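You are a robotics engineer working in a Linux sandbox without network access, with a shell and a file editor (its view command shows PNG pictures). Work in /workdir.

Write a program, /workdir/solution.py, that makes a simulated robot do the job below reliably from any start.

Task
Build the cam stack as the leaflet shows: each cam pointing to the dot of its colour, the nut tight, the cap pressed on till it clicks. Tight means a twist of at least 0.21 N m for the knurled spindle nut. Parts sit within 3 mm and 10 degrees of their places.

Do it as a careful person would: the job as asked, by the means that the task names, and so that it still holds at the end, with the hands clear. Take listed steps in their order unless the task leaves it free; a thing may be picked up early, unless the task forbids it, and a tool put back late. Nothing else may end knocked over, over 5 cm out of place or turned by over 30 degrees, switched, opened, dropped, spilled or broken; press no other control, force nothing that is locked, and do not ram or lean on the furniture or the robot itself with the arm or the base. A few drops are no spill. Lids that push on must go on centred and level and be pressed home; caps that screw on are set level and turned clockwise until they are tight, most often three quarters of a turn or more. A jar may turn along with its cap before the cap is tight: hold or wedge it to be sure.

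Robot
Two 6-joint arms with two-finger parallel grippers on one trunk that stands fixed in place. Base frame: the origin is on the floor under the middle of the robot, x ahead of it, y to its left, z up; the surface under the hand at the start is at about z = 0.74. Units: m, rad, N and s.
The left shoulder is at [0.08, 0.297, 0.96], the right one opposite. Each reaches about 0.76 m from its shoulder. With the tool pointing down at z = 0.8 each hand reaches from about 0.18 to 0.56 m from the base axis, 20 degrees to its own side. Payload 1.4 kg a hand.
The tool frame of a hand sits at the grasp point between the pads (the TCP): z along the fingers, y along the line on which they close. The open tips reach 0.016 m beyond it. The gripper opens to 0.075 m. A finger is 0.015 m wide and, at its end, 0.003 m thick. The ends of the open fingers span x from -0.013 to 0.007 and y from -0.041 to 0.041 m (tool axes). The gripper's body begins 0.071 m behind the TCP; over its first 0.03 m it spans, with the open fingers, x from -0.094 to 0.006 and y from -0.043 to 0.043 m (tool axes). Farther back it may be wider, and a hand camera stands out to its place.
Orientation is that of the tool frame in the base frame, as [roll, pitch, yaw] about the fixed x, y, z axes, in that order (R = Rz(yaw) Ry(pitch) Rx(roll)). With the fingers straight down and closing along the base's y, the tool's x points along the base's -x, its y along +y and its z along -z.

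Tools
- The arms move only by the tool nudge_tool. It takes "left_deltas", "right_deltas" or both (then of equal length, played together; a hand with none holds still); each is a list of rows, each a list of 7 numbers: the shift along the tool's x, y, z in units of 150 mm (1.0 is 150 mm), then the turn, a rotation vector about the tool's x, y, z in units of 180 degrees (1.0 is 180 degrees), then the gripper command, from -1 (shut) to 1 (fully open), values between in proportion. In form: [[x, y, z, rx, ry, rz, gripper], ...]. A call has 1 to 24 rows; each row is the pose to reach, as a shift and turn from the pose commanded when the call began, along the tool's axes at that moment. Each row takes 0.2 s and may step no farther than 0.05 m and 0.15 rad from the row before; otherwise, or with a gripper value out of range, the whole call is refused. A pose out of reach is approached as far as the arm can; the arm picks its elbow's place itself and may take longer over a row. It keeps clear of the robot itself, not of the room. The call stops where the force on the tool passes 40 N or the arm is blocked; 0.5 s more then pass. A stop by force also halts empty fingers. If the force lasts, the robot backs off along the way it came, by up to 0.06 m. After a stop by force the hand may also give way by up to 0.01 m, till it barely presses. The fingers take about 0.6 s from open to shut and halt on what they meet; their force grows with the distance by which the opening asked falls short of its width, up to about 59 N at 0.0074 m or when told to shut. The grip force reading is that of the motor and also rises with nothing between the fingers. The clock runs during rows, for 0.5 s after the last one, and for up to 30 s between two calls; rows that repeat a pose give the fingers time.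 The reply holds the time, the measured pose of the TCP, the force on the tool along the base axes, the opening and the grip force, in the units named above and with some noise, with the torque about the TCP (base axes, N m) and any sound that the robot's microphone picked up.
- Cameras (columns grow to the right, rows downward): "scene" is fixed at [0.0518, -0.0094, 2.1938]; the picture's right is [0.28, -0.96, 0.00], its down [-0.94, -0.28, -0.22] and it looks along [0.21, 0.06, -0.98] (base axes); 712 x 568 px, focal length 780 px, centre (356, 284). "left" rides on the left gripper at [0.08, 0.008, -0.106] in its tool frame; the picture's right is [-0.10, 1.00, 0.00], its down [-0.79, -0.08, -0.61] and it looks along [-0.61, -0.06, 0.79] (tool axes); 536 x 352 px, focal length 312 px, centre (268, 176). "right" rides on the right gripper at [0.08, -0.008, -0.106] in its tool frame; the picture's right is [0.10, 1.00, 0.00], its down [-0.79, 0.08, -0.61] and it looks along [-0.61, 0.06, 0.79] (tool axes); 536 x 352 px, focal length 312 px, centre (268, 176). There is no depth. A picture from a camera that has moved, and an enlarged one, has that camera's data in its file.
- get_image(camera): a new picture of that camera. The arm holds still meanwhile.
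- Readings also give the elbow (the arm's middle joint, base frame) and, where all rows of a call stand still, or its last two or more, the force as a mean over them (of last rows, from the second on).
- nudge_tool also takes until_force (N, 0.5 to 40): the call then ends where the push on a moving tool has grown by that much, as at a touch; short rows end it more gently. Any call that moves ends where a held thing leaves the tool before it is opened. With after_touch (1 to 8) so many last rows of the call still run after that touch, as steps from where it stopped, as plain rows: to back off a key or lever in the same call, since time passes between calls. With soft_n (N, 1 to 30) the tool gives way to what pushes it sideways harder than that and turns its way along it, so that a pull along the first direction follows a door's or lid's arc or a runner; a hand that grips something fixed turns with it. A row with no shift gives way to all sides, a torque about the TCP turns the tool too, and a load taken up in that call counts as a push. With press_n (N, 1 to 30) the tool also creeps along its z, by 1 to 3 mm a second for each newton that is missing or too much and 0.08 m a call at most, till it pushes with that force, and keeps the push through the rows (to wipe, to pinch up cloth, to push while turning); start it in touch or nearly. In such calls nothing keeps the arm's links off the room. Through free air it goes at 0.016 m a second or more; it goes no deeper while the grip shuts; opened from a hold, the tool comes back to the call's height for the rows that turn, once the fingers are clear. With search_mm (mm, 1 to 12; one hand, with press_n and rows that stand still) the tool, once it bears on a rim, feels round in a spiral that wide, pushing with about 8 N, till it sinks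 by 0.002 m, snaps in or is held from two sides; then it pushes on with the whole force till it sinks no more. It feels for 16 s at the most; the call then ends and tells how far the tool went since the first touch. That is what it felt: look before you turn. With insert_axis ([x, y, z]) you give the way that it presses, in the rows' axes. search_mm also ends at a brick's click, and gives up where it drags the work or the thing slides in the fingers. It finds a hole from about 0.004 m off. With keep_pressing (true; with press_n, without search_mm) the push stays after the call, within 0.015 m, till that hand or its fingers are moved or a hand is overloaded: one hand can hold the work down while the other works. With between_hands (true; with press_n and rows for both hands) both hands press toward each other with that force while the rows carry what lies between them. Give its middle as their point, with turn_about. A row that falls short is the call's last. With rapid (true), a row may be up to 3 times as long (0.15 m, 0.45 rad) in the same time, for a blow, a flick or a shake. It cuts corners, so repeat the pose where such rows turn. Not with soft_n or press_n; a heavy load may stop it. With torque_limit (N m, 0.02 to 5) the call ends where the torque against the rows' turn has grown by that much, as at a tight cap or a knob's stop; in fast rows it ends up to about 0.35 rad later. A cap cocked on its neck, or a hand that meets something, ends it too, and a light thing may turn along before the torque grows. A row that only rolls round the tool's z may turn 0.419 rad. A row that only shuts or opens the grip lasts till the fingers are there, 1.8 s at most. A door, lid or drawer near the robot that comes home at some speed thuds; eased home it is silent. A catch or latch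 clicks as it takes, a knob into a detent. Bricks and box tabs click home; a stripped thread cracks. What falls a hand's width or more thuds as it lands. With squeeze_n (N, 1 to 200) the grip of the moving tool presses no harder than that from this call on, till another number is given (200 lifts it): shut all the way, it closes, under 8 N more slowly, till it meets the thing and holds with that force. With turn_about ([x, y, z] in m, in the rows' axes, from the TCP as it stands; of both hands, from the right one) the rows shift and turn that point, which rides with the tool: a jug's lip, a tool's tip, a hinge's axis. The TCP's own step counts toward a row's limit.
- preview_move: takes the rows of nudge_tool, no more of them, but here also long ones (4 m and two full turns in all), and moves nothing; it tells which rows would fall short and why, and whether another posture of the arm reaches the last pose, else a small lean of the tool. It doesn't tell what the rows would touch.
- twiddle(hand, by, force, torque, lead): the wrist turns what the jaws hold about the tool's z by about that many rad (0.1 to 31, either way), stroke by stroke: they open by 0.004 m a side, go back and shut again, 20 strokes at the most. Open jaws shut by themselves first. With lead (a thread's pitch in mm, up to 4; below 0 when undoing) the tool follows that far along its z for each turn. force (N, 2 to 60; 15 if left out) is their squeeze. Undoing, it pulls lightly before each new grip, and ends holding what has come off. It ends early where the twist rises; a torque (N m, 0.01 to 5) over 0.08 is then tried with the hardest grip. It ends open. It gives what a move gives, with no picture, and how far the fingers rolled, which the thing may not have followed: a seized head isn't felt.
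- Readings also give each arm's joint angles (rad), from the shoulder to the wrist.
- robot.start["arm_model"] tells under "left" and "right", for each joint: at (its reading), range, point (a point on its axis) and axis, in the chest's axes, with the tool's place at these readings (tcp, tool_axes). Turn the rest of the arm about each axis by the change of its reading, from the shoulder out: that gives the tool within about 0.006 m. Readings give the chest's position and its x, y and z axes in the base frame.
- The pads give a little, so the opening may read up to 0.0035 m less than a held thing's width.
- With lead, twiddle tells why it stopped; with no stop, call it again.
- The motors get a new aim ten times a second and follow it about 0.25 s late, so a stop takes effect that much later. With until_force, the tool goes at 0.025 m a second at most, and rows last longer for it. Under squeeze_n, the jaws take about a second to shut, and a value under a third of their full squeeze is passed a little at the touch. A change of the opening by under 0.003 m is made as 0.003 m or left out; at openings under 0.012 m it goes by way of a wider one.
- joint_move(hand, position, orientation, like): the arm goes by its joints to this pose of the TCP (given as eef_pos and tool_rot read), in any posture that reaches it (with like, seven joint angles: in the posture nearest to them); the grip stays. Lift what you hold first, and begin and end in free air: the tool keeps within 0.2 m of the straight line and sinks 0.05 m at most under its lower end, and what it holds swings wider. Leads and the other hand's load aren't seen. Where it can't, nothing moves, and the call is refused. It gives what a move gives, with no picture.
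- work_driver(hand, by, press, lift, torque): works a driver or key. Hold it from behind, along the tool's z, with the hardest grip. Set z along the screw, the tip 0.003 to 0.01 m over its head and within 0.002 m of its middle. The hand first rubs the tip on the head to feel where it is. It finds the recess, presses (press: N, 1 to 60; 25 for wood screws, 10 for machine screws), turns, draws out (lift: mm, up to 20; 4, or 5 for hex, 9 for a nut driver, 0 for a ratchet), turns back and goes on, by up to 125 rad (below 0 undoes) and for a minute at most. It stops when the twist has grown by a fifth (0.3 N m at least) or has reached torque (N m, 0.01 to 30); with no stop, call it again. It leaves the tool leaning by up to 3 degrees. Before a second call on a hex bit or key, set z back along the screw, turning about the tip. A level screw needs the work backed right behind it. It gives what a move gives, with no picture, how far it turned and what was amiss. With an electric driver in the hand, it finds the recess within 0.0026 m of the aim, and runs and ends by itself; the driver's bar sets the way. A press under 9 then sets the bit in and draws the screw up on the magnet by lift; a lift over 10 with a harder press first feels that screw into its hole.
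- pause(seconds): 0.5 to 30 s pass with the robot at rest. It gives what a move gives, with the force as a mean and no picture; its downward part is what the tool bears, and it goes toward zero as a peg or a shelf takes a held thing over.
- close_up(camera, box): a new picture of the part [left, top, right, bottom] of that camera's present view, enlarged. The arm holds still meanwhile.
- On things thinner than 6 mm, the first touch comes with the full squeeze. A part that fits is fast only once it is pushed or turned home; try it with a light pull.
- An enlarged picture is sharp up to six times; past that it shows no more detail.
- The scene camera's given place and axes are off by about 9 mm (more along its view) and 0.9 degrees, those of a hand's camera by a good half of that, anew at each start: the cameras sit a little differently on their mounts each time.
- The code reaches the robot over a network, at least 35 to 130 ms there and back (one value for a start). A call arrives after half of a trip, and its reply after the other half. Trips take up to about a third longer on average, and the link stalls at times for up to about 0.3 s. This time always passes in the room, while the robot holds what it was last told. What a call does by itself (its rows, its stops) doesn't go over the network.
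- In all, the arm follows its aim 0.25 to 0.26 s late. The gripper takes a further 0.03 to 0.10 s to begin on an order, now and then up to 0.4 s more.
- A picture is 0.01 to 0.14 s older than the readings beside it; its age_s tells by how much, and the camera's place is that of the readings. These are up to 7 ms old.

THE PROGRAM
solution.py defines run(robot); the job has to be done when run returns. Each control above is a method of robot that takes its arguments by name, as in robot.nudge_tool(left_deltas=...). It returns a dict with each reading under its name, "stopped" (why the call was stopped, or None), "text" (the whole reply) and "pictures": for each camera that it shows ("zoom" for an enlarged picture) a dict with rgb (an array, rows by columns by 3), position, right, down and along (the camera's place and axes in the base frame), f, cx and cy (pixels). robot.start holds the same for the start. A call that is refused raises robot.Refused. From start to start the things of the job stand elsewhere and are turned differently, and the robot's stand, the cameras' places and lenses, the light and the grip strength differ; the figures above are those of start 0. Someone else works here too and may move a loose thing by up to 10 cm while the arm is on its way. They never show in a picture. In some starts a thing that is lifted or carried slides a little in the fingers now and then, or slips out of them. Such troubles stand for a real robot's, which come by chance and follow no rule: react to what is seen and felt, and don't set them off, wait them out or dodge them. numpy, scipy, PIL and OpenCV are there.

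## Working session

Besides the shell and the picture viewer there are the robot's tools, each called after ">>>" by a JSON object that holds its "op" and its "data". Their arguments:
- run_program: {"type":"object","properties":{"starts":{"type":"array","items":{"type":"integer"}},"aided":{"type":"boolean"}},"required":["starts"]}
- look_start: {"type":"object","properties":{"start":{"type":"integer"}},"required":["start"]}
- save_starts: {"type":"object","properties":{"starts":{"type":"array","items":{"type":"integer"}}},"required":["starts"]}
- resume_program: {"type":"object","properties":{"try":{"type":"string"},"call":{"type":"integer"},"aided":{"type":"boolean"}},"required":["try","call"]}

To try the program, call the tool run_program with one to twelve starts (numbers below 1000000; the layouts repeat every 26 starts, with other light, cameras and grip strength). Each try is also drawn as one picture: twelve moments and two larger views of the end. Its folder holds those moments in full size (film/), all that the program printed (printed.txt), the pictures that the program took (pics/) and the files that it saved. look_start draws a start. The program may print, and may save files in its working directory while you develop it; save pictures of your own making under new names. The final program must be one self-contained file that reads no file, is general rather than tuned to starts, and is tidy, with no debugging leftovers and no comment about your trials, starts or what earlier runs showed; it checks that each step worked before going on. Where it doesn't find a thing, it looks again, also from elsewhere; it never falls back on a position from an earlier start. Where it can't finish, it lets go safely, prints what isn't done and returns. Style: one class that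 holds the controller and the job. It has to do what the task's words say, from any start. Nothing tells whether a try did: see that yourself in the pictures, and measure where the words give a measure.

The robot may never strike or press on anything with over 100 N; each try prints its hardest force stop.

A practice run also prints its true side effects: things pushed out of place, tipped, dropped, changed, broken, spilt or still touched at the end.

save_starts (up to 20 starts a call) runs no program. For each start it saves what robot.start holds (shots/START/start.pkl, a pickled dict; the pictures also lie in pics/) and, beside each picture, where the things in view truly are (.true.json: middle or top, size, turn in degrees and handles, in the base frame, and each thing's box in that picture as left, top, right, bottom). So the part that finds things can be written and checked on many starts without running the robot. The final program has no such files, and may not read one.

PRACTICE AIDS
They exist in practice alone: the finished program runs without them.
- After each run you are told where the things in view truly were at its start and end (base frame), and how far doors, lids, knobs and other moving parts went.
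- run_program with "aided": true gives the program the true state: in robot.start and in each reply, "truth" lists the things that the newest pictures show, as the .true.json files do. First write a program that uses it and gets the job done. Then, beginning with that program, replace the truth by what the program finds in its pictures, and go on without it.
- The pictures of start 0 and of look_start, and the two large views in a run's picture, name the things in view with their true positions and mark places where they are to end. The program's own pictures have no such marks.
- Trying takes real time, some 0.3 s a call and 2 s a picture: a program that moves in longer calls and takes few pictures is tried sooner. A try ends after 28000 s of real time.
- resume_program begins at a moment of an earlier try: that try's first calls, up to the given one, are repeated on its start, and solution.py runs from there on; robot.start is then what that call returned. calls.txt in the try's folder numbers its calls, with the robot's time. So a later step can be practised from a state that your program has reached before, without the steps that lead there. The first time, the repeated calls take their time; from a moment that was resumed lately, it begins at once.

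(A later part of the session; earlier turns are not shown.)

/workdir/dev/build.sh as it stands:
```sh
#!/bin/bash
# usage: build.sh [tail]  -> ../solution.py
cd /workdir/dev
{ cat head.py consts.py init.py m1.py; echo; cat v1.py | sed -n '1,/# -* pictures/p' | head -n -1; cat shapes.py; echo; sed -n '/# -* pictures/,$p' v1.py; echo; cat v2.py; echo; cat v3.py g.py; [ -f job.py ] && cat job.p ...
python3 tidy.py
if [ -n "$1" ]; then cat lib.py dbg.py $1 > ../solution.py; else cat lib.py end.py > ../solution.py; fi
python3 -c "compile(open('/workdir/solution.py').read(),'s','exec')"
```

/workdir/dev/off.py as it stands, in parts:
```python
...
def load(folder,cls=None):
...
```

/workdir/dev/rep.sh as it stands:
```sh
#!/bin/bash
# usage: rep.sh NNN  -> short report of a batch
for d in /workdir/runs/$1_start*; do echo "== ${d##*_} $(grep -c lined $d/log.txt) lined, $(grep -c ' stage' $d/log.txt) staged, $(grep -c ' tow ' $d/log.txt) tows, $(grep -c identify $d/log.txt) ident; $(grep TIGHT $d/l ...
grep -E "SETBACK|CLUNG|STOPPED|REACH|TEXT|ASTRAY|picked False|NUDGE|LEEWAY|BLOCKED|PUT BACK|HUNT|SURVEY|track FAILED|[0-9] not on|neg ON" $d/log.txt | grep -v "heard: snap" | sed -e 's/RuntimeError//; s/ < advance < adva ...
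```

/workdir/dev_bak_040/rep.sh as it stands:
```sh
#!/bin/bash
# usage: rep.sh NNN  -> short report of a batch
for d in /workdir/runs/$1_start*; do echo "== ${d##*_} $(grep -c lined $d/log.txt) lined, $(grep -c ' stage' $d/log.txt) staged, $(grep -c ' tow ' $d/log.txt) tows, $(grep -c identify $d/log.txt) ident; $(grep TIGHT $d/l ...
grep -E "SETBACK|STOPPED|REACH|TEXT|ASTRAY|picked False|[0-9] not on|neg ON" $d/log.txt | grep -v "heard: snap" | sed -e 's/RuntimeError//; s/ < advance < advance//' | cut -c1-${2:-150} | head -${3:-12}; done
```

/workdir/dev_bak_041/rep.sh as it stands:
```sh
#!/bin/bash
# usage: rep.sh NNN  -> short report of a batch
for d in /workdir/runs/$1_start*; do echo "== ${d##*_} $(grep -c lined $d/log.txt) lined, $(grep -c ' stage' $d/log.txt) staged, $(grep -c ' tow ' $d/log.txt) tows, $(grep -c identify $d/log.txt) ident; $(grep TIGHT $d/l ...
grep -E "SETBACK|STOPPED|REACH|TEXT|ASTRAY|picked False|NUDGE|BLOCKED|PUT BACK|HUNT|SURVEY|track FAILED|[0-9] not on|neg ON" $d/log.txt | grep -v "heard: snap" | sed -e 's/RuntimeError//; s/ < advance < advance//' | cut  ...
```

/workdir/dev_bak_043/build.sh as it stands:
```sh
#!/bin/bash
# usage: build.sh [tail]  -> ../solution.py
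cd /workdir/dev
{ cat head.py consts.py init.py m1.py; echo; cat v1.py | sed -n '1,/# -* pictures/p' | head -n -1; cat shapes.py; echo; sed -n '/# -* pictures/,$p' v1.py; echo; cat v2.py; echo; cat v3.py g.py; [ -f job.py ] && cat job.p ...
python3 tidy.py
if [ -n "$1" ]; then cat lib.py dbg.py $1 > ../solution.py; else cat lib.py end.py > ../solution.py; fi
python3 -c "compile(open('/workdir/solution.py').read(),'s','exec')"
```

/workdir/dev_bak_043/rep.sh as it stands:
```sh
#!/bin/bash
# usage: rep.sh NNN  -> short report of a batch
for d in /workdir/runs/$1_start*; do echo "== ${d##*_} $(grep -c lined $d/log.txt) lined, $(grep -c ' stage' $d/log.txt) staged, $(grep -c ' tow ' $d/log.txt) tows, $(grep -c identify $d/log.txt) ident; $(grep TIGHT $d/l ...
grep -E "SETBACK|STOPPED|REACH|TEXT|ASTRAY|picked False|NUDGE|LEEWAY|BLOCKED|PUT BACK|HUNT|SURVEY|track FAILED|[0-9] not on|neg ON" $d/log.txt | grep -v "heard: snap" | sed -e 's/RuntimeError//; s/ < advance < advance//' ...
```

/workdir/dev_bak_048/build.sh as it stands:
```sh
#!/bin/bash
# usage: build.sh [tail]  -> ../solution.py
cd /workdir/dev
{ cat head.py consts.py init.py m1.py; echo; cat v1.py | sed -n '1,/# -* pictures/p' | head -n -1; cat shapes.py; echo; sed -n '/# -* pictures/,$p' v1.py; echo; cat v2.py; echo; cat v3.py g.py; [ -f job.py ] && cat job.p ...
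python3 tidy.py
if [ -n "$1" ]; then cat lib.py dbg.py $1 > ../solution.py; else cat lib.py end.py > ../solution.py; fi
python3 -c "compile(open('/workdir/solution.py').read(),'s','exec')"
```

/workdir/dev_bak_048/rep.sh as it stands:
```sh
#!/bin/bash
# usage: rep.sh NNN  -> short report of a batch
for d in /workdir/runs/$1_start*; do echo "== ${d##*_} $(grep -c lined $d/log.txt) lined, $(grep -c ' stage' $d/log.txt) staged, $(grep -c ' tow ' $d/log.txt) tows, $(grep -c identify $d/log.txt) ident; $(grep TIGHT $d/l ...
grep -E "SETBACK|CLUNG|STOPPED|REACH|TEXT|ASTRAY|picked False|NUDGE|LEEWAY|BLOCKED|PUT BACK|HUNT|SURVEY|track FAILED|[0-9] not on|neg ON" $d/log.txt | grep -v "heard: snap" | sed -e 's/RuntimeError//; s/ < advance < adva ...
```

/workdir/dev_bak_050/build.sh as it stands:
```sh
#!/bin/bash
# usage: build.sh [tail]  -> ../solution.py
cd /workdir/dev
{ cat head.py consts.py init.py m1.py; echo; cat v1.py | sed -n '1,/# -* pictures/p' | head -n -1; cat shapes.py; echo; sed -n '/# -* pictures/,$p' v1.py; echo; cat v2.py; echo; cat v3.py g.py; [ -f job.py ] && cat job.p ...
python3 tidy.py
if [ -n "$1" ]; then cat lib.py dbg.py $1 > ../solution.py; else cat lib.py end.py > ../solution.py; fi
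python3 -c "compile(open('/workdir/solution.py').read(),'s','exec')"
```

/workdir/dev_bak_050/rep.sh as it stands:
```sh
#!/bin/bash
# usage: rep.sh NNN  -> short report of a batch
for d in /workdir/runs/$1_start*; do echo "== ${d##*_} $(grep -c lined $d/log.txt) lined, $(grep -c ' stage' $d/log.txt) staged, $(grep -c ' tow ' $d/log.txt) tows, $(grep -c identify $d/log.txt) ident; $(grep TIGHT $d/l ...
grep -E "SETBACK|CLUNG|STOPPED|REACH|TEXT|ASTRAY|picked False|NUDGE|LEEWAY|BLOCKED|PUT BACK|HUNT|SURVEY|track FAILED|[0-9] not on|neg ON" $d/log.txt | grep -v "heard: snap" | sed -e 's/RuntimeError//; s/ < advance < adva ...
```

>>> {"op": "run_program", "data": {"starts": [191,204,1001,2002,3004,4005,5007,6008,7010,8011,9013,10015]}}

```text
start 191: the program ran to its end; ended at 1166 s after 628 calls; force stops 0; side effects: none; picture: runs/052_start191/film.png
truly, at the start (base frame, m): spindle stand middle [0.431, -0.058, 0.826], turned -92.0 degrees; red cam middle [0.46, 0.212, 0.762], turned -52.0 degrees; brass spacer ring middle [0.385, -0.258, 0.762], turned -170.0 degrees; white cam middle [0.283, 0.05, 0.744], turned -79.0 degrees; brass spacer ring middle [0.321, -0.359, 0.762], turned -50.0 degrees; green cam middle [0.27, 0.299, 0.744], turned 166.0 degrees; brass spacer ring middle [0.241, -0.345, 0.752], turned 107.0 degrees; yellow cam middle [0.462, 0.116, 0.762], turned 19.0 degrees; brass spacer ring middle [0.557, -0.267, 0.744], turned -100.0 degrees; blue cam middle [0.461, 0.32, 0.762], turned 140.0 degrees; brass spacer ring middle [0.293, -0.511, 0.744], turned -1.0 degrees; orange cam middle [0.346, 0.171, 0.762], turned 143.0 degrees; bronze bearing sleeve middle [0.275, -0.416, 0.765], turned 114.0 degrees; knurled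 spindle nut middle [0.396, -0.355, 0.765], turned -85.0 degrees; black spindle cap middle [0.362, -0.433, 0.769], turned 14.0 degrees; black parts board middle [0.354, -0.328, 0.749], turned -85.0 degrees
truly, at the end (base frame, m): spindle stand middle [0.364, -0.004, 0.826], turned -94.0 degrees; red cam middle [0.358, -0.007, 0.768], turned -155.0 degrees; brass spacer ring middle [0.364, -0.004, 0.777], turned -88.0 degrees; white cam middle [0.369, -0.008, 0.786], turned -34.0 degrees; brass spacer ring middle [0.363, -0.004, 0.813], turned -24.0 degrees; green cam middle [0.364, 0.002, 0.804], turned 86.0 degrees; brass spacer ring middle [0.363, -0.004, 0.831], turned -80.0 degrees; yellow cam middle [0.363, -0.011, 0.822], turned -94.0 degrees; brass spacer ring middle [0.364, -0.004, 0.795], turned -137.0 degrees; blue cam middle [0.358, 0.0, 0.84], turned 144.0 degrees; brass spacer ring middle [0.363, -0.004, 0.849], turned 132.0 degrees; orange cam middle [0.369, -0.001, 0.858], turned 24.0 degrees; bronze bearing sleeve middle [0.364, -0.004, 0.885], turned 115.0 degrees; knurled spindle nut middle [0.364, -0.004, 0.87], turned -54.0 degrees; black spindle cap middle [0.364, -0.004, 0.907], turned 83.0 degrees; black parts board middle [0.354, -0.328, 0.749], turned -85.0 degrees
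The cam stack is built.
stacked 14 real 1530

start 204: the program ran to its end; ended at 1180 s after 656 calls; force stops 0; side effects: none; picture: runs/052_start204/film.png
truly, at the start (base frame, m): spindle stand middle [0.533, -0.017, 0.826], turned 73.0 degrees; red cam middle [0.542, 0.356, 0.762], turned 170.0 degrees; brass spacer ring middle [0.463, -0.125, 0.752], turned -2.0 degrees; white cam middle [0.363, 0.374, 0.744], turned 34.0 degrees; brass spacer ring middle [0.382, -0.246, 0.744], turned -47.0 degrees; green cam middle [0.37, 0.262, 0.754], turned -164.0 degrees; brass spacer ring middle [0.514, -0.409, 0.752], turned 2.0 degrees; yellow cam middle [0.531, 0.21, 0.762], turned 139.0 degrees; brass spacer ring middle [0.59, -0.193, 0.762], turned 79.0 degrees; blue cam middle [0.552, 0.419, 0.762], turned 39.0 degrees; brass spacer ring middle [0.527, -0.234, 0.762], turned -8.0 degrees; orange cam middle [0.504, 0.298, 0.762], turned 8.0 degrees; bronze bearing sleeve middle [0.565, -0.359, 0.765], turned -78.0 degrees; knurled spindle nut middle [0.55, -0.301, 0.765], turned -90.0 degrees; black spindle cap middle [0.418, -0.438, 0.755], turned -3.0 degrees; black parts board middle [0.494, 0.333, 0.749], turned -95.0 degrees
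truly, at the end (base frame, m): spindle stand middle [0.355, -0.004, 0.826], turned 71.0 degrees; white cam middle [0.35, 0.001, 0.786], turned 131.0 degrees; green cam middle [0.353, -0.01, 0.804], turned -109.0 degrees; yellow cam middle [0.357, 0.002, 0.822], turned 70.0 degrees; blue cam middle [0.359, -0.009, 0.84], turned -52.0 degrees; orange cam middle [0.348, -0.005, 0.858], turned -174.0 degrees; bronze bearing sleeve middle [0.355, -0.004, 0.885], turned -56.0 degrees; knurled spindle nut middle [0.355, -0.004, 0.87], turned -146.0 degrees; black spindle cap middle [0.355, -0.004, 0.907], turned 29.0 degrees; black parts board middle [0.494, 0.333, 0.749], turned -95.0 degrees; black parts board middle [0.51, -0.27, 0.749], turned -90.0 degrees
The cam stack is built.
stacked 14 real 1517

start 1001: the program ran to its end; ended at 1192 s after 657 calls; force stops 0; side effects: none; picture: runs/052_start1001/film.png
truly, at the start (base frame, m): spindle stand middle [0.45, -0.004, 0.826], turned -124.0 degrees; red cam middle [0.587, 0.15, 0.744], turned -157.0 degrees; brass spacer ring middle [0.463, -0.283, 0.762], turned 96.0 degrees; white cam middle [0.465, 0.141, 0.762], turned -34.0 degrees; brass spacer ring middle [0.317, -0.418, 0.744], turned 48.0 degrees; green cam middle [0.448, 0.379, 0.762], turned -68.0 degrees; brass spacer ring middle [0.506, -0.424, 0.762], turned -97.0 degrees; yellow cam middle [0.545, 0.288, 0.762], turned 42.0 degrees; brass spacer ring middle [0.542, -0.152, 0.744], turned -124.0 degrees; blue cam middle [0.52, 0.36, 0.762], turned -141.0 degrees; brass spacer ring middle [0.46, -0.445, 0.762], turned -107.0 degrees; orange cam middle [0.322, 0.314, 0.744], turned -157.0 degrees; bronze bearing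 sleeve middle [0.456, -0.39, 0.765], turned -112.0 degrees; knurled spindle nut middle [0.503, -0.369, 0.765], turned -94.0 degrees; black spindle cap middle [0.382, -0.305, 0.769], turned 61.0 degrees; black parts board middle [0.494, 0.281, 0.749], turned -75.0 degrees
truly, at the end (base frame, m): spindle stand middle [0.36, 0.009, 0.826], turned -121.0 degrees; red cam middle [0.354, 0.009, 0.768], turned 179.0 degrees; brass spacer ring middle [0.36, 0.009, 0.795], turned 159.0 degrees; white cam middle [0.364, 0.003, 0.786], turned -61.0 degrees; brass spacer ring middle [0.36, 0.009, 0.813], turned 78.0 degrees; green cam middle [0.364, 0.014, 0.804], turned 59.0 degrees; brass spacer ring middle [0.36, 0.009, 0.831], turned -56.0 degrees; yellow cam middle [0.357, 0.003, 0.822], turned -121.0 degrees; brass spacer ring middle [0.36, 0.009, 0.777], turned -39.0 degrees; blue cam middle [0.357, 0.015, 0.84], turned 117.0 degrees; brass spacer ring middle [0.361, 0.009, 0.849], turned -14.0 degrees; orange cam middle [0.367, 0.008, 0.858], turned -5.0 degrees; bronze bearing sleeve middle [0.361, 0.009, 0.885], turned -27.0 degrees; knurled spindle nut middle [0.36, 0.009, 0.87], turned -54.0 degrees; black spindle cap middle [0.36, 0.009, 0.907], turned 84.0 degrees; black parts board middle [0.465, -0.335, 0.749], turned -94.0 degrees
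The cam stack is built.
stacked 14 real 1561

start 2002: the program ran to its end; ended at 1208 s after 649 calls; force stops 0; side effects: none; picture: runs/052_start2002/film.png
truly, at the start (base frame, m): spindle stand middle [0.532, 0.128, 0.826], turned -39.0 degrees; red cam middle [0.519, 0.431, 0.762], turned -90.0 degrees; brass spacer ring middle [0.368, -0.114, 0.762], turned 31.0 degrees; white cam middle [0.343, 0.338, 0.744], turned 44.0 degrees; brass spacer ring middle [0.426, -0.152, 0.762], turned 98.0 degrees; green cam middle [0.368, 0.223, 0.744], turned 9.0 degrees; brass spacer ring middle [0.334, -0.204, 0.762], turned 134.0 degrees; yellow cam middle [0.53, 0.257, 0.755], turned -175.0 degrees; brass spacer ring middle [0.467, -0.022, 0.744], turned -74.0 degrees; blue cam middle [0.487, 0.541, 0.755], turned -110.0 degrees; brass spacer ring middle [0.334, -0.314, 0.744], turned -176.0 degrees; orange cam middle [0.323, 0.446, 0.744], turned 97.0 degrees; bronze bearing sleeve middle [0.489, -0.248, 0.765], turned 55.0 degrees; knurled spindle nut middle [0.467, -0.206, 0.765], turned -92.0 degrees; black spindle cap middle [0.39, -0.32, 0.751], turned 126.0 degrees; black parts board middle [0.428, -0.174, 0.749], turned -92.0 degrees
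truly, at the end (base frame, m): spindle stand middle [0.369, 0.041, 0.826], turned -42.0 degrees; red cam middle [0.368, 0.035, 0.768], turned -102.0 degrees; white cam middle [0.375, 0.043, 0.786], turned 17.0 degrees; green cam middle [0.364, 0.046, 0.804], turned 138.0 degrees; yellow cam middle [0.374, 0.037, 0.822], turned -42.0 degrees; blue cam middle [0.363, 0.04, 0.84], turned -164.0 degrees; orange cam middle [0.371, 0.048, 0.858], turned 74.0 degrees; bronze bearing sleeve middle [0.369, 0.041, 0.885], turned 175.0 degrees; knurled spindle nut middle [0.369, 0.041, 0.87], turned -94.0 degrees; black spindle cap middle [0.369, 0.041, 0.907], turned -146.0 degrees; black parts board middle [0.47, 0.392, 0.749], turned -85.0 degrees; black parts board middle [0.428, -0.174, 0.749], turned -92.0 degrees; duster middle [0.621, -0.434, 0.757], its own corners [[0.685, -0.503, 0.741], [0.721, -0.427, 0.749], [0.531, -0.388, 0.741], [0.56, -0.526, 0.741]], 27% lying open
The cam stack is built.
stacked 14 real 1532

start 3004: the program ran to its end; ended at 1217 s after 666 calls; force stops 0; side effects: none; picture: runs/052_start3004/film.png
truly, at the start (base frame, m): spindle stand middle [0.548, 0.104, 0.826], turned -163.0 degrees; red cam middle [0.515, 0.361, 0.762], turned 67.0 degrees; brass spacer ring middle [0.508, -0.026, 0.762], turned 161.0 degrees; white cam middle [0.348, 0.443, 0.744], turned 37.0 degrees; brass spacer ring middle [0.4, -0.085, 0.752], turned -126.0 degrees; green cam middle [0.373, 0.33, 0.762], turned 111.0 degrees; brass spacer ring middle [0.518, -0.123, 0.762], turned 146.0 degrees; yellow cam middle [0.514, 0.271, 0.762], turned 16.0 degrees; brass spacer ring middle [0.574, -0.055, 0.762], turned 13.0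 degrees; blue cam middle [0.516, 0.429, 0.762], turned 10.0 degrees; brass spacer ring middle [0.337, -0.235, 0.752], turned 123.0 degrees; orange cam middle [0.42, 0.246, 0.762], turned 139.0 degrees; bronze bearing sleeve middle [0.426, -0.36, 0.747], turned 104.0 degrees; black spindle cap middle [0.447, -0.223, 0.769], turned -105.0 degrees; black parts board middle [0.466, 0.358, 0.749], turned -93.0 degrees; black parts board middle [0.489, -0.155, 0.749], turned -116.0 degrees
truly, at the end (base frame, m): spindle stand middle [0.37, 0.05, 0.826], turned -169.0 degrees; green cam middle [0.377, 0.052, 0.804], turned 11.0 degrees; yellow cam middle [0.364, 0.049, 0.822], turned -168.0 degrees; blue cam middle [0.372, 0.057, 0.84], turned 69.0 degrees; orange cam middle [0.374, 0.045, 0.858], turned -53.0 degrees; bronze bearing sleeve middle [0.37, 0.05, 0.885], turned 157.0 degrees; knurled spindle nut middle [0.37, 0.05, 0.87], turned -102.0 degrees; black spindle cap middle [0.37, 0.05, 0.907], turned -77.0 degrees; black parts board middle [0.466, 0.358, 0.749], turned -93.0 degrees; duster middle [0.621, -0.434, 0.757], its own corners [[0.685, -0.504, 0.741], [0.721, -0.427, 0.749], [0.53, -0.389, 0.741], [0.559, -0.526, 0.741]], 27% lying open; black parts board middle [0.489, -0.155, 0.749], turned -116.0 degrees
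The cam stack is built.
stacked 14 real 1633

start 4005: the program ran to its end; ended at 1210 s after 665 calls; force stops 0; side effects: none; picture: runs/052_start4005/film.png
truly, at the start (base frame, m): spindle stand middle [0.573, 0.028, 0.826], turned 112.0 degrees; red cam middle [0.549, 0.348, 0.762], turned -11.0 degrees; brass spacer ring middle [0.481, -0.15, 0.744], turned 80.0 degrees; white cam middle [0.443, 0.113, 0.744], turned 157.0 degrees; brass spacer ring middle [0.433, -0.432, 0.752], turned -8.0 degrees; green cam middle [0.37, 0.173, 0.744], turned -139.0 degrees; brass spacer ring middle [0.569, -0.276, 0.762], turned 157.0 degrees; yellow cam middle [0.542, 0.17, 0.762], turned -13.0 degrees; brass spacer ring middle [0.547, -0.151, 0.744], turned -113.0 degrees; blue cam middle [0.404, 0.398, 0.754], turned 163.0 degrees; brass spacer ring middle [0.416, -0.307, 0.752], turned 90.0 degrees; orange cam middle [0.421, 0.322, 0.762], turned 1.0 degrees; bronze bearing sleeve middle [0.373, -0.42, 0.747], turned 160.0 degrees; knurled spindle nut middle [0.565, -0.329, 0.765], turned -93.0 degrees; black spindle cap middle [0.522, -0.499, 0.751], turned -51.0 degrees; black parts board middle [0.501, 0.258, 0.749], turned -91.0 degrees
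truly, at the end (base frame, m): spindle stand middle [0.361, -0.004, 0.826], turned 91.0 degrees; red cam middle [0.366, 0.0, 0.768], turned 33.0 degrees; brass spacer ring middle [0.361, -0.004, 0.777], turned -3.0 degrees; white cam middle [0.355, -0.001, 0.786], turned 152.0 degrees; brass spacer ring middle [0.361, -0.004, 0.849], turned 113.0 degrees; green cam middle [0.361, -0.01, 0.804], turned -89.0 degrees; brass spacer ring middle [0.36, -0.004, 0.831], turned -115.0 degrees; yellow cam middle [0.36, 0.003, 0.822], turned 90.0 degrees; brass spacer ring middle [0.36, -0.004, 0.795], turned 138.0 degrees; blue cam middle [0.366, -0.007, 0.84], turned -32.0 degrees; brass spacer ring middle [0.361, -0.004, 0.813], turned 119.0 degrees; orange cam middle [0.355, -0.007, 0.858], turned -153.0 degrees; bronze bearing sleeve middle [0.361, -0.004, 0.885], turned -106.0 degrees; knurled spindle nut middle [0.361, -0.004, 0.87], turned -90.0 degrees; black spindle cap middle [0.361, -0.004, 0.907], turned 24.0 degrees; black parts board middle [0.527, -0.296, 0.749], turned -93.0 degrees
The cam stack is built.
stacked 14 real 1583

start 5007: the program ran to its end; ended at 1207 s after 655 calls; force stops 0; side effects: none; picture: runs/052_start5007/film.png
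truly, at the start (base frame, m): spindle stand middle [0.469, 0.067, 0.826], turned 122.0 degrees; red cam middle [0.463, 0.434, 0.762], turned 68.0 degrees; brass spacer ring middle [0.367, -0.034, 0.752], turned -179.0 degrees; white cam middle [0.382, 0.372, 0.762], turned -95.0 degrees; brass spacer ring middle [0.463, -0.149, 0.762], turned -25.0 degrees; green cam middle [0.315, 0.413, 0.762], turned -70.0 degrees; brass spacer ring middle [0.408, -0.264, 0.762], turned -68.0 degrees; yellow cam middle [0.464, 0.344, 0.762], turned 17.0 degrees; brass spacer ring middle [0.552, -0.04, 0.744], turned 81.0 degrees; brass spacer ring middle [0.361, -0.353, 0.744], turned -43.0 degrees; orange cam middle [0.292, 0.305, 0.744], turned -48.0 degrees; bronze bearing sleeve middle [0.428, -0.33, 0.747], turned -1.0 degrees; knurled spindle nut middle [0.461, -0.2, 0.765], turned -89.0 degrees; black spindle cap middle [0.355, -0.191, 0.769], turned 87.0 degrees; black parts board middle [0.421, -0.169, 0.749], turned -89.0 degrees; black parts board middle [0.414, 0.43, 0.749], turned -92.0 degrees
truly, at the end (base frame, m): spindle stand middle [0.37, 0.046, 0.826], turned 111.0 degrees; red cam middle [0.374, 0.051, 0.768], turned 51.0 degrees; white cam middle [0.364, 0.047, 0.786], turned 171.0 degrees; brass spacer ring middle [0.37, 0.046, 0.795], turned 32.0 degrees; green cam middle [0.373, 0.04, 0.804], turned -69.0 degrees; brass spacer ring middle [0.371, 0.046, 0.813], turned -18.0 degrees; yellow cam middle [0.368, 0.052, 0.822], turned 110.0 degrees; brass spacer ring middle [0.37, 0.046, 0.777], turned 126.0 degrees; blue cam middle [0.377, 0.045, 0.84], turned -11.0 degrees; orange cam middle [0.366, 0.041, 0.858], turned -133.0 degrees; bronze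 bearing sleeve middle [0.37, 0.046, 0.885], turned -20.0 degrees; knurled spindle nut middle [0.37, 0.046, 0.87], turned -74.0 degrees; black spindle cap middle [0.37, 0.046, 0.907], turned 146.0 degrees; black parts board middle [0.415, 0.43, 0.749], turned -92.0 degrees; duster middle [0.571, -0.434, 0.757], its own corners [[0.635, -0.503, 0.741], [0.671, -0.427, 0.749], [0.481, -0.388, 0.741], [0.51, -0.526, 0.741]], 27% lying open; black parts board middle [0.421, -0.169, 0.749], turned -89.0 degrees
The cam stack is built.
stacked 14 real 1542

start 6008: the program ran to its end; ended at 1116 s after 604 calls; force stops 0; side effects: none; picture: runs/052_start6008/film.png
truly, at the start (base frame, m): spindle stand middle [0.522, -0.062, 0.826], turned 38.0 degrees; red cam middle [0.557, 0.272, 0.762], turned 67.0 degrees; brass spacer ring middle [0.484, -0.288, 0.762], turned -171.0 degrees; white cam middle [0.408, 0.18, 0.762], turned -167.0 degrees; brass spacer ring middle [0.361, -0.468, 0.744], turned -129.0 degrees; green cam middle [0.394, 0.368, 0.752], turned -113.0 degrees; brass spacer ring middle [0.326, -0.293, 0.744], turned 130.0 degrees; yellow cam middle [0.557, 0.182, 0.762], turned 16.0 degrees; brass spacer ring middle [0.485, -0.192, 0.744], turned 10.0 degrees; blue cam middle [0.518, 0.417, 0.754], turned -54.0 degrees; brass spacer ring middle [0.41, -0.294, 0.762], turned 114.0 degrees; orange cam middle [0.485, 0.231, 0.762], turned 113.0 degrees; bronze bearing sleeve middle [0.492, -0.48, 0.747], turned 55.0 degrees; knurled spindle nut middle [0.475, -0.366, 0.765], turned -95.0 degrees; black spindle cap middle [0.416, -0.349, 0.769], turned 81.0 degrees; black parts board middle [0.438, -0.331, 0.749], turned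 -95.0 degrees
truly, at the end (base frame, m): spindle stand middle [0.362, 0.013, 0.826], turned 35.0 degrees; red cam middle [0.368, 0.01, 0.768], turned -25.0 degrees; brass spacer ring middle [0.362, 0.013, 0.831], turned 157.0 degrees; white cam middle [0.362, 0.019, 0.786], turned 94.0 degrees; brass spacer ring middle [0.362, 0.012, 0.849], turned -31.0 degrees; green cam middle [0.357, 0.009, 0.804], turned -145.0 degrees; brass spacer ring middle [0.362, 0.013, 0.795], turned 180.0 degrees; yellow cam middle [0.367, 0.016, 0.822], turned 34.0 degrees; brass spacer ring middle [0.362, 0.013, 0.777], turned 11.0 degrees; blue cam middle [0.362, 0.006, 0.84], turned -87.0 degrees; brass spacer ring middle [0.362, 0.013, 0.813], turned 119.0 degrees; orange cam middle [0.357, 0.016, 0.858], turned 151.0 degrees; bronze bearing sleeve middle [0.362, 0.013, 0.885], turned -169.0 degrees; knurled spindle nut middle [0.362, 0.013, 0.87], turned -57.0 degrees; black spindle cap middle [0.362, 0.013, 0.907], turned 140.0 degrees; black parts board middle [0.438, -0.331, 0.749], turned -95.0 degrees
The cam stack is built.
stacked 14 real 1463

start 7010: the program ran to its end; ended at 1244 s after 646 calls; force stops 0; side effects: none; picture: runs/052_start7010/film.png
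truly, at the start (base frame, m): spindle stand middle [0.447, 0.05, 0.826], turned 133.0 degrees; red cam middle [0.508, 0.356, 0.762], turned 70.0 degrees; brass spacer ring middle [0.424, -0.105, 0.762], turned 10.0 degrees; white cam middle [0.323, 0.228, 0.744], turned -110.0 degrees; brass spacer ring middle [0.376, -0.194, 0.762], turned -32.0 degrees; green cam middle [0.373, 0.415, 0.762], turned -2.0 degrees; brass spacer ring middle [0.465, -0.316, 0.762], turned -90.0 degrees; yellow cam middle [0.512, 0.266, 0.762], turned 19.0 degrees; brass spacer ring middle [0.52, -0.058, 0.744], turned -53.0 degrees; blue cam middle [0.511, 0.441, 0.762], turned 44.0 degrees; brass spacer ring middle [0.418, -0.216, 0.762], turned 154.0 degrees; orange cam middle [0.386, 0.311, 0.762], turned -174.0 degrees; bronze bearing sleeve middle [0.323, -0.267, 0.747], turned -24.0 degrees; black spindle cap middle [0.484, -0.371, 0.751], turned 146.0 degrees; black parts board middle [0.465, -0.218, 0.749], turned -95.0 degrees; black parts board middle [0.46, 0.35, 0.749], turned -90.0 degrees
truly, at the end (base frame, m): spindle stand middle [0.362, 0.025, 0.826], turned 114.0 degrees; red cam middle [0.365, 0.03, 0.768], turned 54.0 degrees; white cam middle [0.355, 0.026, 0.786], turned 174.0 degrees; green cam middle [0.364, 0.019, 0.804], turned -66.0 degrees; yellow cam middle [0.359, 0.031, 0.822], turned 114.0 degrees; blue cam middle [0.368, 0.024, 0.84], turned -8.0 degrees; brass spacer ring middle [0.362, 0.025, 0.831], turned -128.0 degrees; orange cam middle [0.357, 0.02, 0.858], turned -130.0 degrees; bronze bearing sleeve middle [0.362, 0.025, 0.885], turned 33.0 degrees; knurled spindle nut middle [0.362, 0.025, 0.87], turned -93.0 degrees; black spindle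 cap middle [0.362, 0.025, 0.907], turned 111.0 degrees; black parts board middle [0.46, 0.35, 0.749], turned -90.0 degrees; black parts board middle [0.465, -0.218, 0.749], turned -95.0 degrees
The cam stack is built.
stacked 14 real 1622

start 8011: the program ran to its end; ended at 1188 s after 653 calls; force stops 0; side effects: none; picture: runs/052_start8011/film.png
truly, at the start (base frame, m): spindle stand middle [0.47, 0.017, 0.826], turned 66.0 degrees; red cam middle [0.513, 0.27, 0.762], turned 61.0 degrees; brass spacer ring middle [0.382, -0.261, 0.762], turned -90.0 degrees; white cam middle [0.434, 0.171, 0.762], turned -10.0 degrees; brass spacer ring middle [0.462, -0.275, 0.762], turned 90.0 degrees; green cam middle [0.332, 0.241, 0.744], turned -50.0 degrees; brass spacer ring middle [0.371, -0.484, 0.744], turned 62.0 degrees; yellow cam middle [0.503, 0.18, 0.762], turned 10.0 degrees; brass spacer ring middle [0.533, -0.108, 0.744], turned 149.0 degrees; blue cam middle [0.477, 0.419, 0.754], turned -68.0 degrees; brass spacer ring middle [0.335, -0.412, 0.744], turned 86.0 degrees; orange cam middle [0.356, 0.353, 0.744], turned 47.0 degrees; bronze bearing sleeve middle [0.475, -0.403, 0.765], turned -154.0 degrees; knurled spindle nut middle [0.507, -0.346, 0.765], turned -93.0 degrees; black spindle cap middle [0.446, -0.346, 0.769], turned 137.0 degrees; black parts board middle [0.469, -0.313, 0.749], turned -93.0 degrees
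truly, at the end (base frame, m): spindle stand middle [0.372, -0.01, 0.826], turned 51.0 degrees; red cam middle [0.378, -0.011, 0.768], turned -9.0 degrees; brass spacer ring middle [0.372, -0.01, 0.795], turned -6.0 degrees; white cam middle [0.369, -0.004, 0.786], turned 111.0 degrees; brass spacer ring middle [0.372, -0.01, 0.813], turned 134.0 degrees; green cam middle [0.368, -0.015, 0.804], turned -129.0 degrees; brass spacer ring middle [0.372, -0.01, 0.849], turned 95.0 degrees; yellow cam middle [0.376, -0.005, 0.822], turned 50.0 degrees; brass spacer ring middle [0.372, -0.01, 0.777], turned 162.0 degrees; blue cam middle [0.374, -0.016, 0.84], turned -72.0 degrees; brass spacer ring middle [0.372, -0.01, 0.831], turned 128.0 degrees; orange cam middle [0.366, -0.008, 0.858], turned 165.0 degrees; bronze bearing sleeve middle [0.372, -0.01, 0.885], turned -97.0 degrees; knurled spindle nut middle [0.372, -0.01, 0.87], turned -79.0 degrees; black spindle cap middle [0.372, -0.01, 0.907], turned 139.0 degrees; black parts board middle [0.464, 0.27, 0.749], turned -99.0 degrees
The cam stack is built.
stacked 14 real 1535

start 9013: the program ran to its end; ended at 1257 s after 679 calls; force stops 0; side effects: none; picture: runs/052_start9013/film.png
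truly, at the start (base frame, m): spindle stand middle [0.413, 0.085, 0.826], turned 123.0 degrees; red cam middle [0.508, 0.406, 0.762], turned 70.0 degrees; brass spacer ring middle [0.418, -0.069, 0.762], turned -89.0 degrees; white cam middle [0.338, 0.429, 0.744], turned 53.0 degrees; brass spacer ring middle [0.495, -0.36, 0.744], turned -49.0 degrees; green cam middle [0.327, 0.359, 0.744], turned 82.0 degrees; brass spacer ring middle [0.453, -0.331, 0.744], turned 4.0 degrees; yellow cam middle [0.512, 0.316, 0.762], turned 19.0 degrees; brass spacer ring middle [0.582, -0.059, 0.744], turned 29.0 degrees; blue cam middle [0.513, 0.547, 0.752], turned 155.0 degrees; brass spacer ring middle [0.46, -0.253, 0.762], turned -52.0 degrees; orange cam middle [0.424, 0.347, 0.762], turned 119.0 degrees; bronze bearing sleeve middle [0.394, -0.137, 0.765], turned 175.0 degrees; knurled spindle nut middle [0.496, -0.197, 0.765], turned -93.0 degrees; black spindle cap middle [0.359, -0.263, 0.769], turned -46.0 degrees; black parts board middle [0.46, 0.4, 0.749], turned -90.0 degrees
truly, at the end (base frame, m): spindle stand middle [0.361, 0.052, 0.826], turned 107.0 degrees; red cam middle [0.366, 0.056, 0.768], turned 47.0 degrees; white cam middle [0.355, 0.053, 0.786], turned 167.0 degrees; green cam middle [0.363, 0.046, 0.804], turned -71.0 degrees; yellow cam middle [0.36, 0.058, 0.822], turned 106.0 degrees; blue cam middle [0.368, 0.05, 0.84], turned -16.0 degrees; orange cam middle [0.357, 0.048, 0.858], turned -138.0 degrees; bronze bearing sleeve middle [0.362, 0.052, 0.885], turned 169.0 degrees; knurled spindle nut middle [0.361, 0.052, 0.87], turned -101.0 degrees; black spindle cap middle [0.361, 0.052, 0.907], turned 2.0 degrees; black parts board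 middle [0.46, 0.4, 0.749], turned -90.0 degrees; black parts board middle [0.458, -0.164, 0.749], turned -93.0 degrees
The cam stack is built.
stacked 14 real 1572

start 10015: the program ran to its end; ended at 1172 s after 633 calls; force stops 0; side effects: none; picture: runs/052_start10015/film.png
truly, at the start (base frame, m): spindle stand middle [0.437, 0.07, 0.826], turned -87.0 degrees; red cam middle [0.506, 0.337, 0.762], turned 65.0 degrees; brass spacer ring middle [0.441, -0.167, 0.762], turned -45.0 degrees; white cam middle [0.384, 0.19, 0.754], turned 81.0 degrees; brass spacer ring middle [0.366, -0.343, 0.762], turned -118.0 degrees; green cam middle [0.418, 0.472, 0.76], turned -142.0 degrees; brass spacer ring middle [0.338, -0.175, 0.744], turned 148.0 degrees; yellow cam middle [0.498, 0.207, 0.762], turned 177.0 degrees; brass spacer ring middle [0.589, -0.093, 0.744], turned 90.0 degrees; blue cam middle [0.515, 0.421, 0.762], turned 40.0 degrees; brass spacer ring middle [0.433, -0.264, 0.762], turned -101.0 degrees; orange cam middle [0.37, 0.336, 0.762], turned 145.0 degrees; bronze bearing sleeve middle [0.328, -0.257, 0.747], turned -87.0 degrees; knurled spindle nut middle [0.495, -0.247, 0.765], turned -90.0 degrees; black spindle cap middle [0.478, -0.408, 0.751], turned 24.0 degrees; black parts board middle [0.455, -0.216, 0.749], turned -90.0 degrees
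truly, at the end (base frame, m): spindle stand middle [0.368, 0.009, 0.826], turned -90.0 degrees; red cam middle [0.363, 0.006, 0.768], turned -149.0 degrees; white cam middle [0.374, 0.006, 0.786], turned -30.0 degrees; green cam middle [0.368, 0.015, 0.804], turned 90.0 degrees; brass spacer ring middle [0.368, 0.009, 0.777], turned -172.0 degrees; yellow cam middle [0.368, 0.003, 0.822], turned -91.0 degrees; blue cam middle [0.363, 0.013, 0.84], turned 147.0 degrees; orange cam middle [0.374, 0.012, 0.858], turned 25.0 degrees; bronze bearing sleeve middle [0.368, 0.009, 0.885], turned -88.0 degrees; knurled spindle nut middle [0.368, 0.009, 0.87], turned -68.0 degrees; black spindle cap middle [0.368, 0.009, 0.907], turned 82.0 degrees; black parts board middle [0.456, 0.334, 0.749], turned -94.0 degrees; black parts board middle [0.455, -0.216, 0.749], turned -90.0 degrees; duster middle [0.621, -0.484, 0.757], its own corners [[0.685, -0.554, 0.741], [0.721, -0.477, 0.749], [0.53, -0.439, 0.741], [0.559, -0.576, 0.741]], 27% lying open
The cam stack is built.
stacked 14 real 1528
```

```bash
cd /workdir/dev && ./rep.sh 052 110 4 | grep -v NUDGE; cd /workdir/runs; grep -l "no free way" */log.txt */printed.txt 2>/dev/null | tr '\n' ' '; echo; grep -l "missed the nut" 04*/log.txt 05*/log.txt 05*/printed.txt | tr '\n' ' '; cat > /tmp/seq.py <<'E'
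import glob,json,os,sys,numpy as np
d=sys.argv[1]
calls=[l.split() for l in open(d+'/calls.txt') if 'image' in l or 'close_up' in l]
fs=sorted(glob.glob(d+'/pics/*.json'),key=lambda f:int(os.path.basename(f).split('_')[0]))[3:]
out=[]
for c,f in zip(calls,fs):
    j=json.load(open(f)); p=np.array(j['position'])
    out.append('%s%s(%.0f,%.0f,%.0f)'%(c[0],os.path.basename(f).split('_')[1][0],*(p*100)))
print(' '.join(out[int(sys.argv[2]):int(sys.argv[3])]))
E
python3 /tmp/seq.py 051_start204 24 200
```

```text
== start1001 28 lined, 0 staged, 1 tows, 18 ident; TIGHTENED 0.31 idle 0.09 left lean 3 
  78   CLUNG 8 [577.9 117.  757.8]
== start10015 26 lined, 1 staged, 1 tows, 16 ident; TIGHTENED 0.32 idle 0.12 left lean 3 
  99  picked False width 35.9 
== start191 25 lined, 1 staged, 1 tows, 15 ident; TIGHTENED 0.40 idle 0.09 right lean 3 
 272  pick ring right LEEWAY 2 cost 6.0 tilt 22 span 9 elbow 2.80 [ 246.2 -345.6  752. ]
  REACH 484 right hand out of reach, approached as far as the arm can: row 1 (row 1: the arm can't take that p
  REACH 497 right hand out of reach, approached as far as the arm can: row 1 (row 1: the arm can't take that p
  REACH 522 right hand out of reach, approached as far as the arm can: row 1 (row 1: the arm can't take that p
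== start2002 27 lined, 2 staged, 1 tows, 22 ident; TIGHTENED 0.34 idle 0.10 left lean 3 
== start204 25 lined, 4 staged, 1 tows, 18 ident; TIGHTENED 0.32 idle 0.10 left lean 3 
== start3004 26 lined, 2 staged, 1 tows, 25 ident; TIGHTENED 0.34 idle 0.10 left lean 0 
 245   BLOCKED centre [6.4 2.4 11.7|0.6 -1.4 -0.9]
 246  picked False width 35.6 
== start4005 25 lined, 2 staged, 1 tows, 22 ident; TIGHTENED 0.35 idle 0.11 right lean 3 
 135   CLUNG 5 [440.2  67.1 752. ]
== start5007 26 lined, 2 staged, 2 tows, 18 ident; TIGHTENED 0.33 idle 0.10 left lean 0 
  61    track FAILED
== start6008 26 lined, 0 staged, 1 tows, 15 ident; TIGHTENED 0.33 idle 0.09 right lean 3 
== start7010 26 lined, 1 staged, 1 tows, 21 ident; TIGHTENED 0.33 idle 0.11 left lean 3 
  96  picked False width 35.9 
== start8011 27 lined, 1 staged, 1 tows, 18 ident; TIGHTENED 0.33 idle 0.10 left lean 3 
== start9013 26 lined, 2 staged, 1 tows, 22 ident; TIGHTENED 0.35 idle 0.09 left lean 0 
 383   CLUNG 5 [498.7 579.7 754.4]
  REACH 598 left hand out of reach, approached as far as the arm can: row 1 (row 1: the arm can't take that po
 650  picked False width 41.8 
051_start204/printed.txt 
046_start152/log.txt 051_start191/printed.txt 50z(39,11,96) 52l(50,17,78) 61z(27,11,101) 63l(46,33,93) 66z(45,34,89) 74z(45,33,92) 77z(43,6,103) 84z(43,6,97) 92z(28,11,101) 93z(28,10,101) 95l(48,4,82) 98z(48,2,79) 105z(48,2,82) 114l(29,18,91) 117z(30,18,88) 124z(30,18,91) 126z(30,7,104) 131z(30,7,98) 140z(28,11,101) 141z(28,11,101) 143l(28,37,92) 146z(28,38,89) 151z(28,38,92) 161r(43,13,93) 164r(18,3,97) 166r(40,-8,101) 169l(28,21,93) 173r(39,16,93) 176z(40,16,89) 183z(40,16,91) 189z(25,-14,99) 190z(25,-14,99) 192z(33,2,107) 197z(33,2,101) 204z(28,-12,102) 205z(28,-12,102) 207r(29,-27,91) 210z(28,-26,88) 216z(29,-26,91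) 218z(30,-9,104) 221z(30,-9,103) 225z(30,-9,98) 235z(28,-12,102) 236z(28,-12,102) 239l(24,30,88) 242z(24,29,84) 247z(25,29,88) 249z(30,-7,105) 253z(30,-7,99) 263z(28,10,101) 264z(28,10,101) 267r(42,-22,92) 270z(44,-22,89) 277z(44,-22,92) 279z(30,-9,104) 283z(30,-9,98) 292z(28,-12,102) 293z(28,-12,102) 296l(47,29,91) 299z(49,29,89) 308z(48,29,92) 310z(40,8,103) 315z(41,8,97) 325z(28,11,101) 326z(28,11,101) 329r(48,-21,91) 332z(48,-22,87) 340z(49,-22,89) 342z(29,-11,101) 347z(29,-11,95) 355z(28,-12,102) 356z(28,-12,102) 359l(44,38,92) 362z(45,39,89) 369z(45,39,92) 371z(32,10,103) 376z(32,10,97) 387z(28,10,101) 388z(28,10,101) 391r(47,-41,95) 394z(49,-39,92) 403z(49,-39,95) 411r(24,-35,91) 414z(25,-34,88) 419z(25,-34,91) 421z(30,-9,104) 425z(30,-9,103) 429z(30,-9,98) 438z(28,-12,102) 439z(28,-12,102) 442l(42,28,94) 445z(43,28,91) 452z(42,28,94) 455z(44,2,104) 460z(44,2,98) 467z(28,11,101) 468z(28,11,101) 471r(43,-32,91) 474z(45,-32,88) 479z(46,-32,92) 481z(29,-10,103) 490z(28,-12,102) 491z(28,-12,102) 494z(30,7,105) 497z(28,-2,100) 498z(28,-2,100) 517z(28,-2,100) 518z(28,-2,100) 537z(28,-2,100) 538z(28,-2,100) 555z(28,-2,100) 556z(28,-2,100) 578z(28,-2,100) 579z(28,-2,100) 600z(28,10,101) 603r(48,-43,91) 606z(48,-42,87) 615z(49,-42,90) 617z(29,-10,102) 627z(28,-12,102) 628z(28,-12,102) 631r(39,-45,95) 634z(40,-43,92) 643z(40,-42,95) 651r(26,-41,91) 654z(26,-39,88) 660z(27,-39,91) 662z(30,-9,104)
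```

```bash
cd /workdir/dev && ./build.sh && cmp ../solution.py final_051.py && echo "clean build identical to the one tried in 051"
```

```text
clean build identical to the one tried in 051
```

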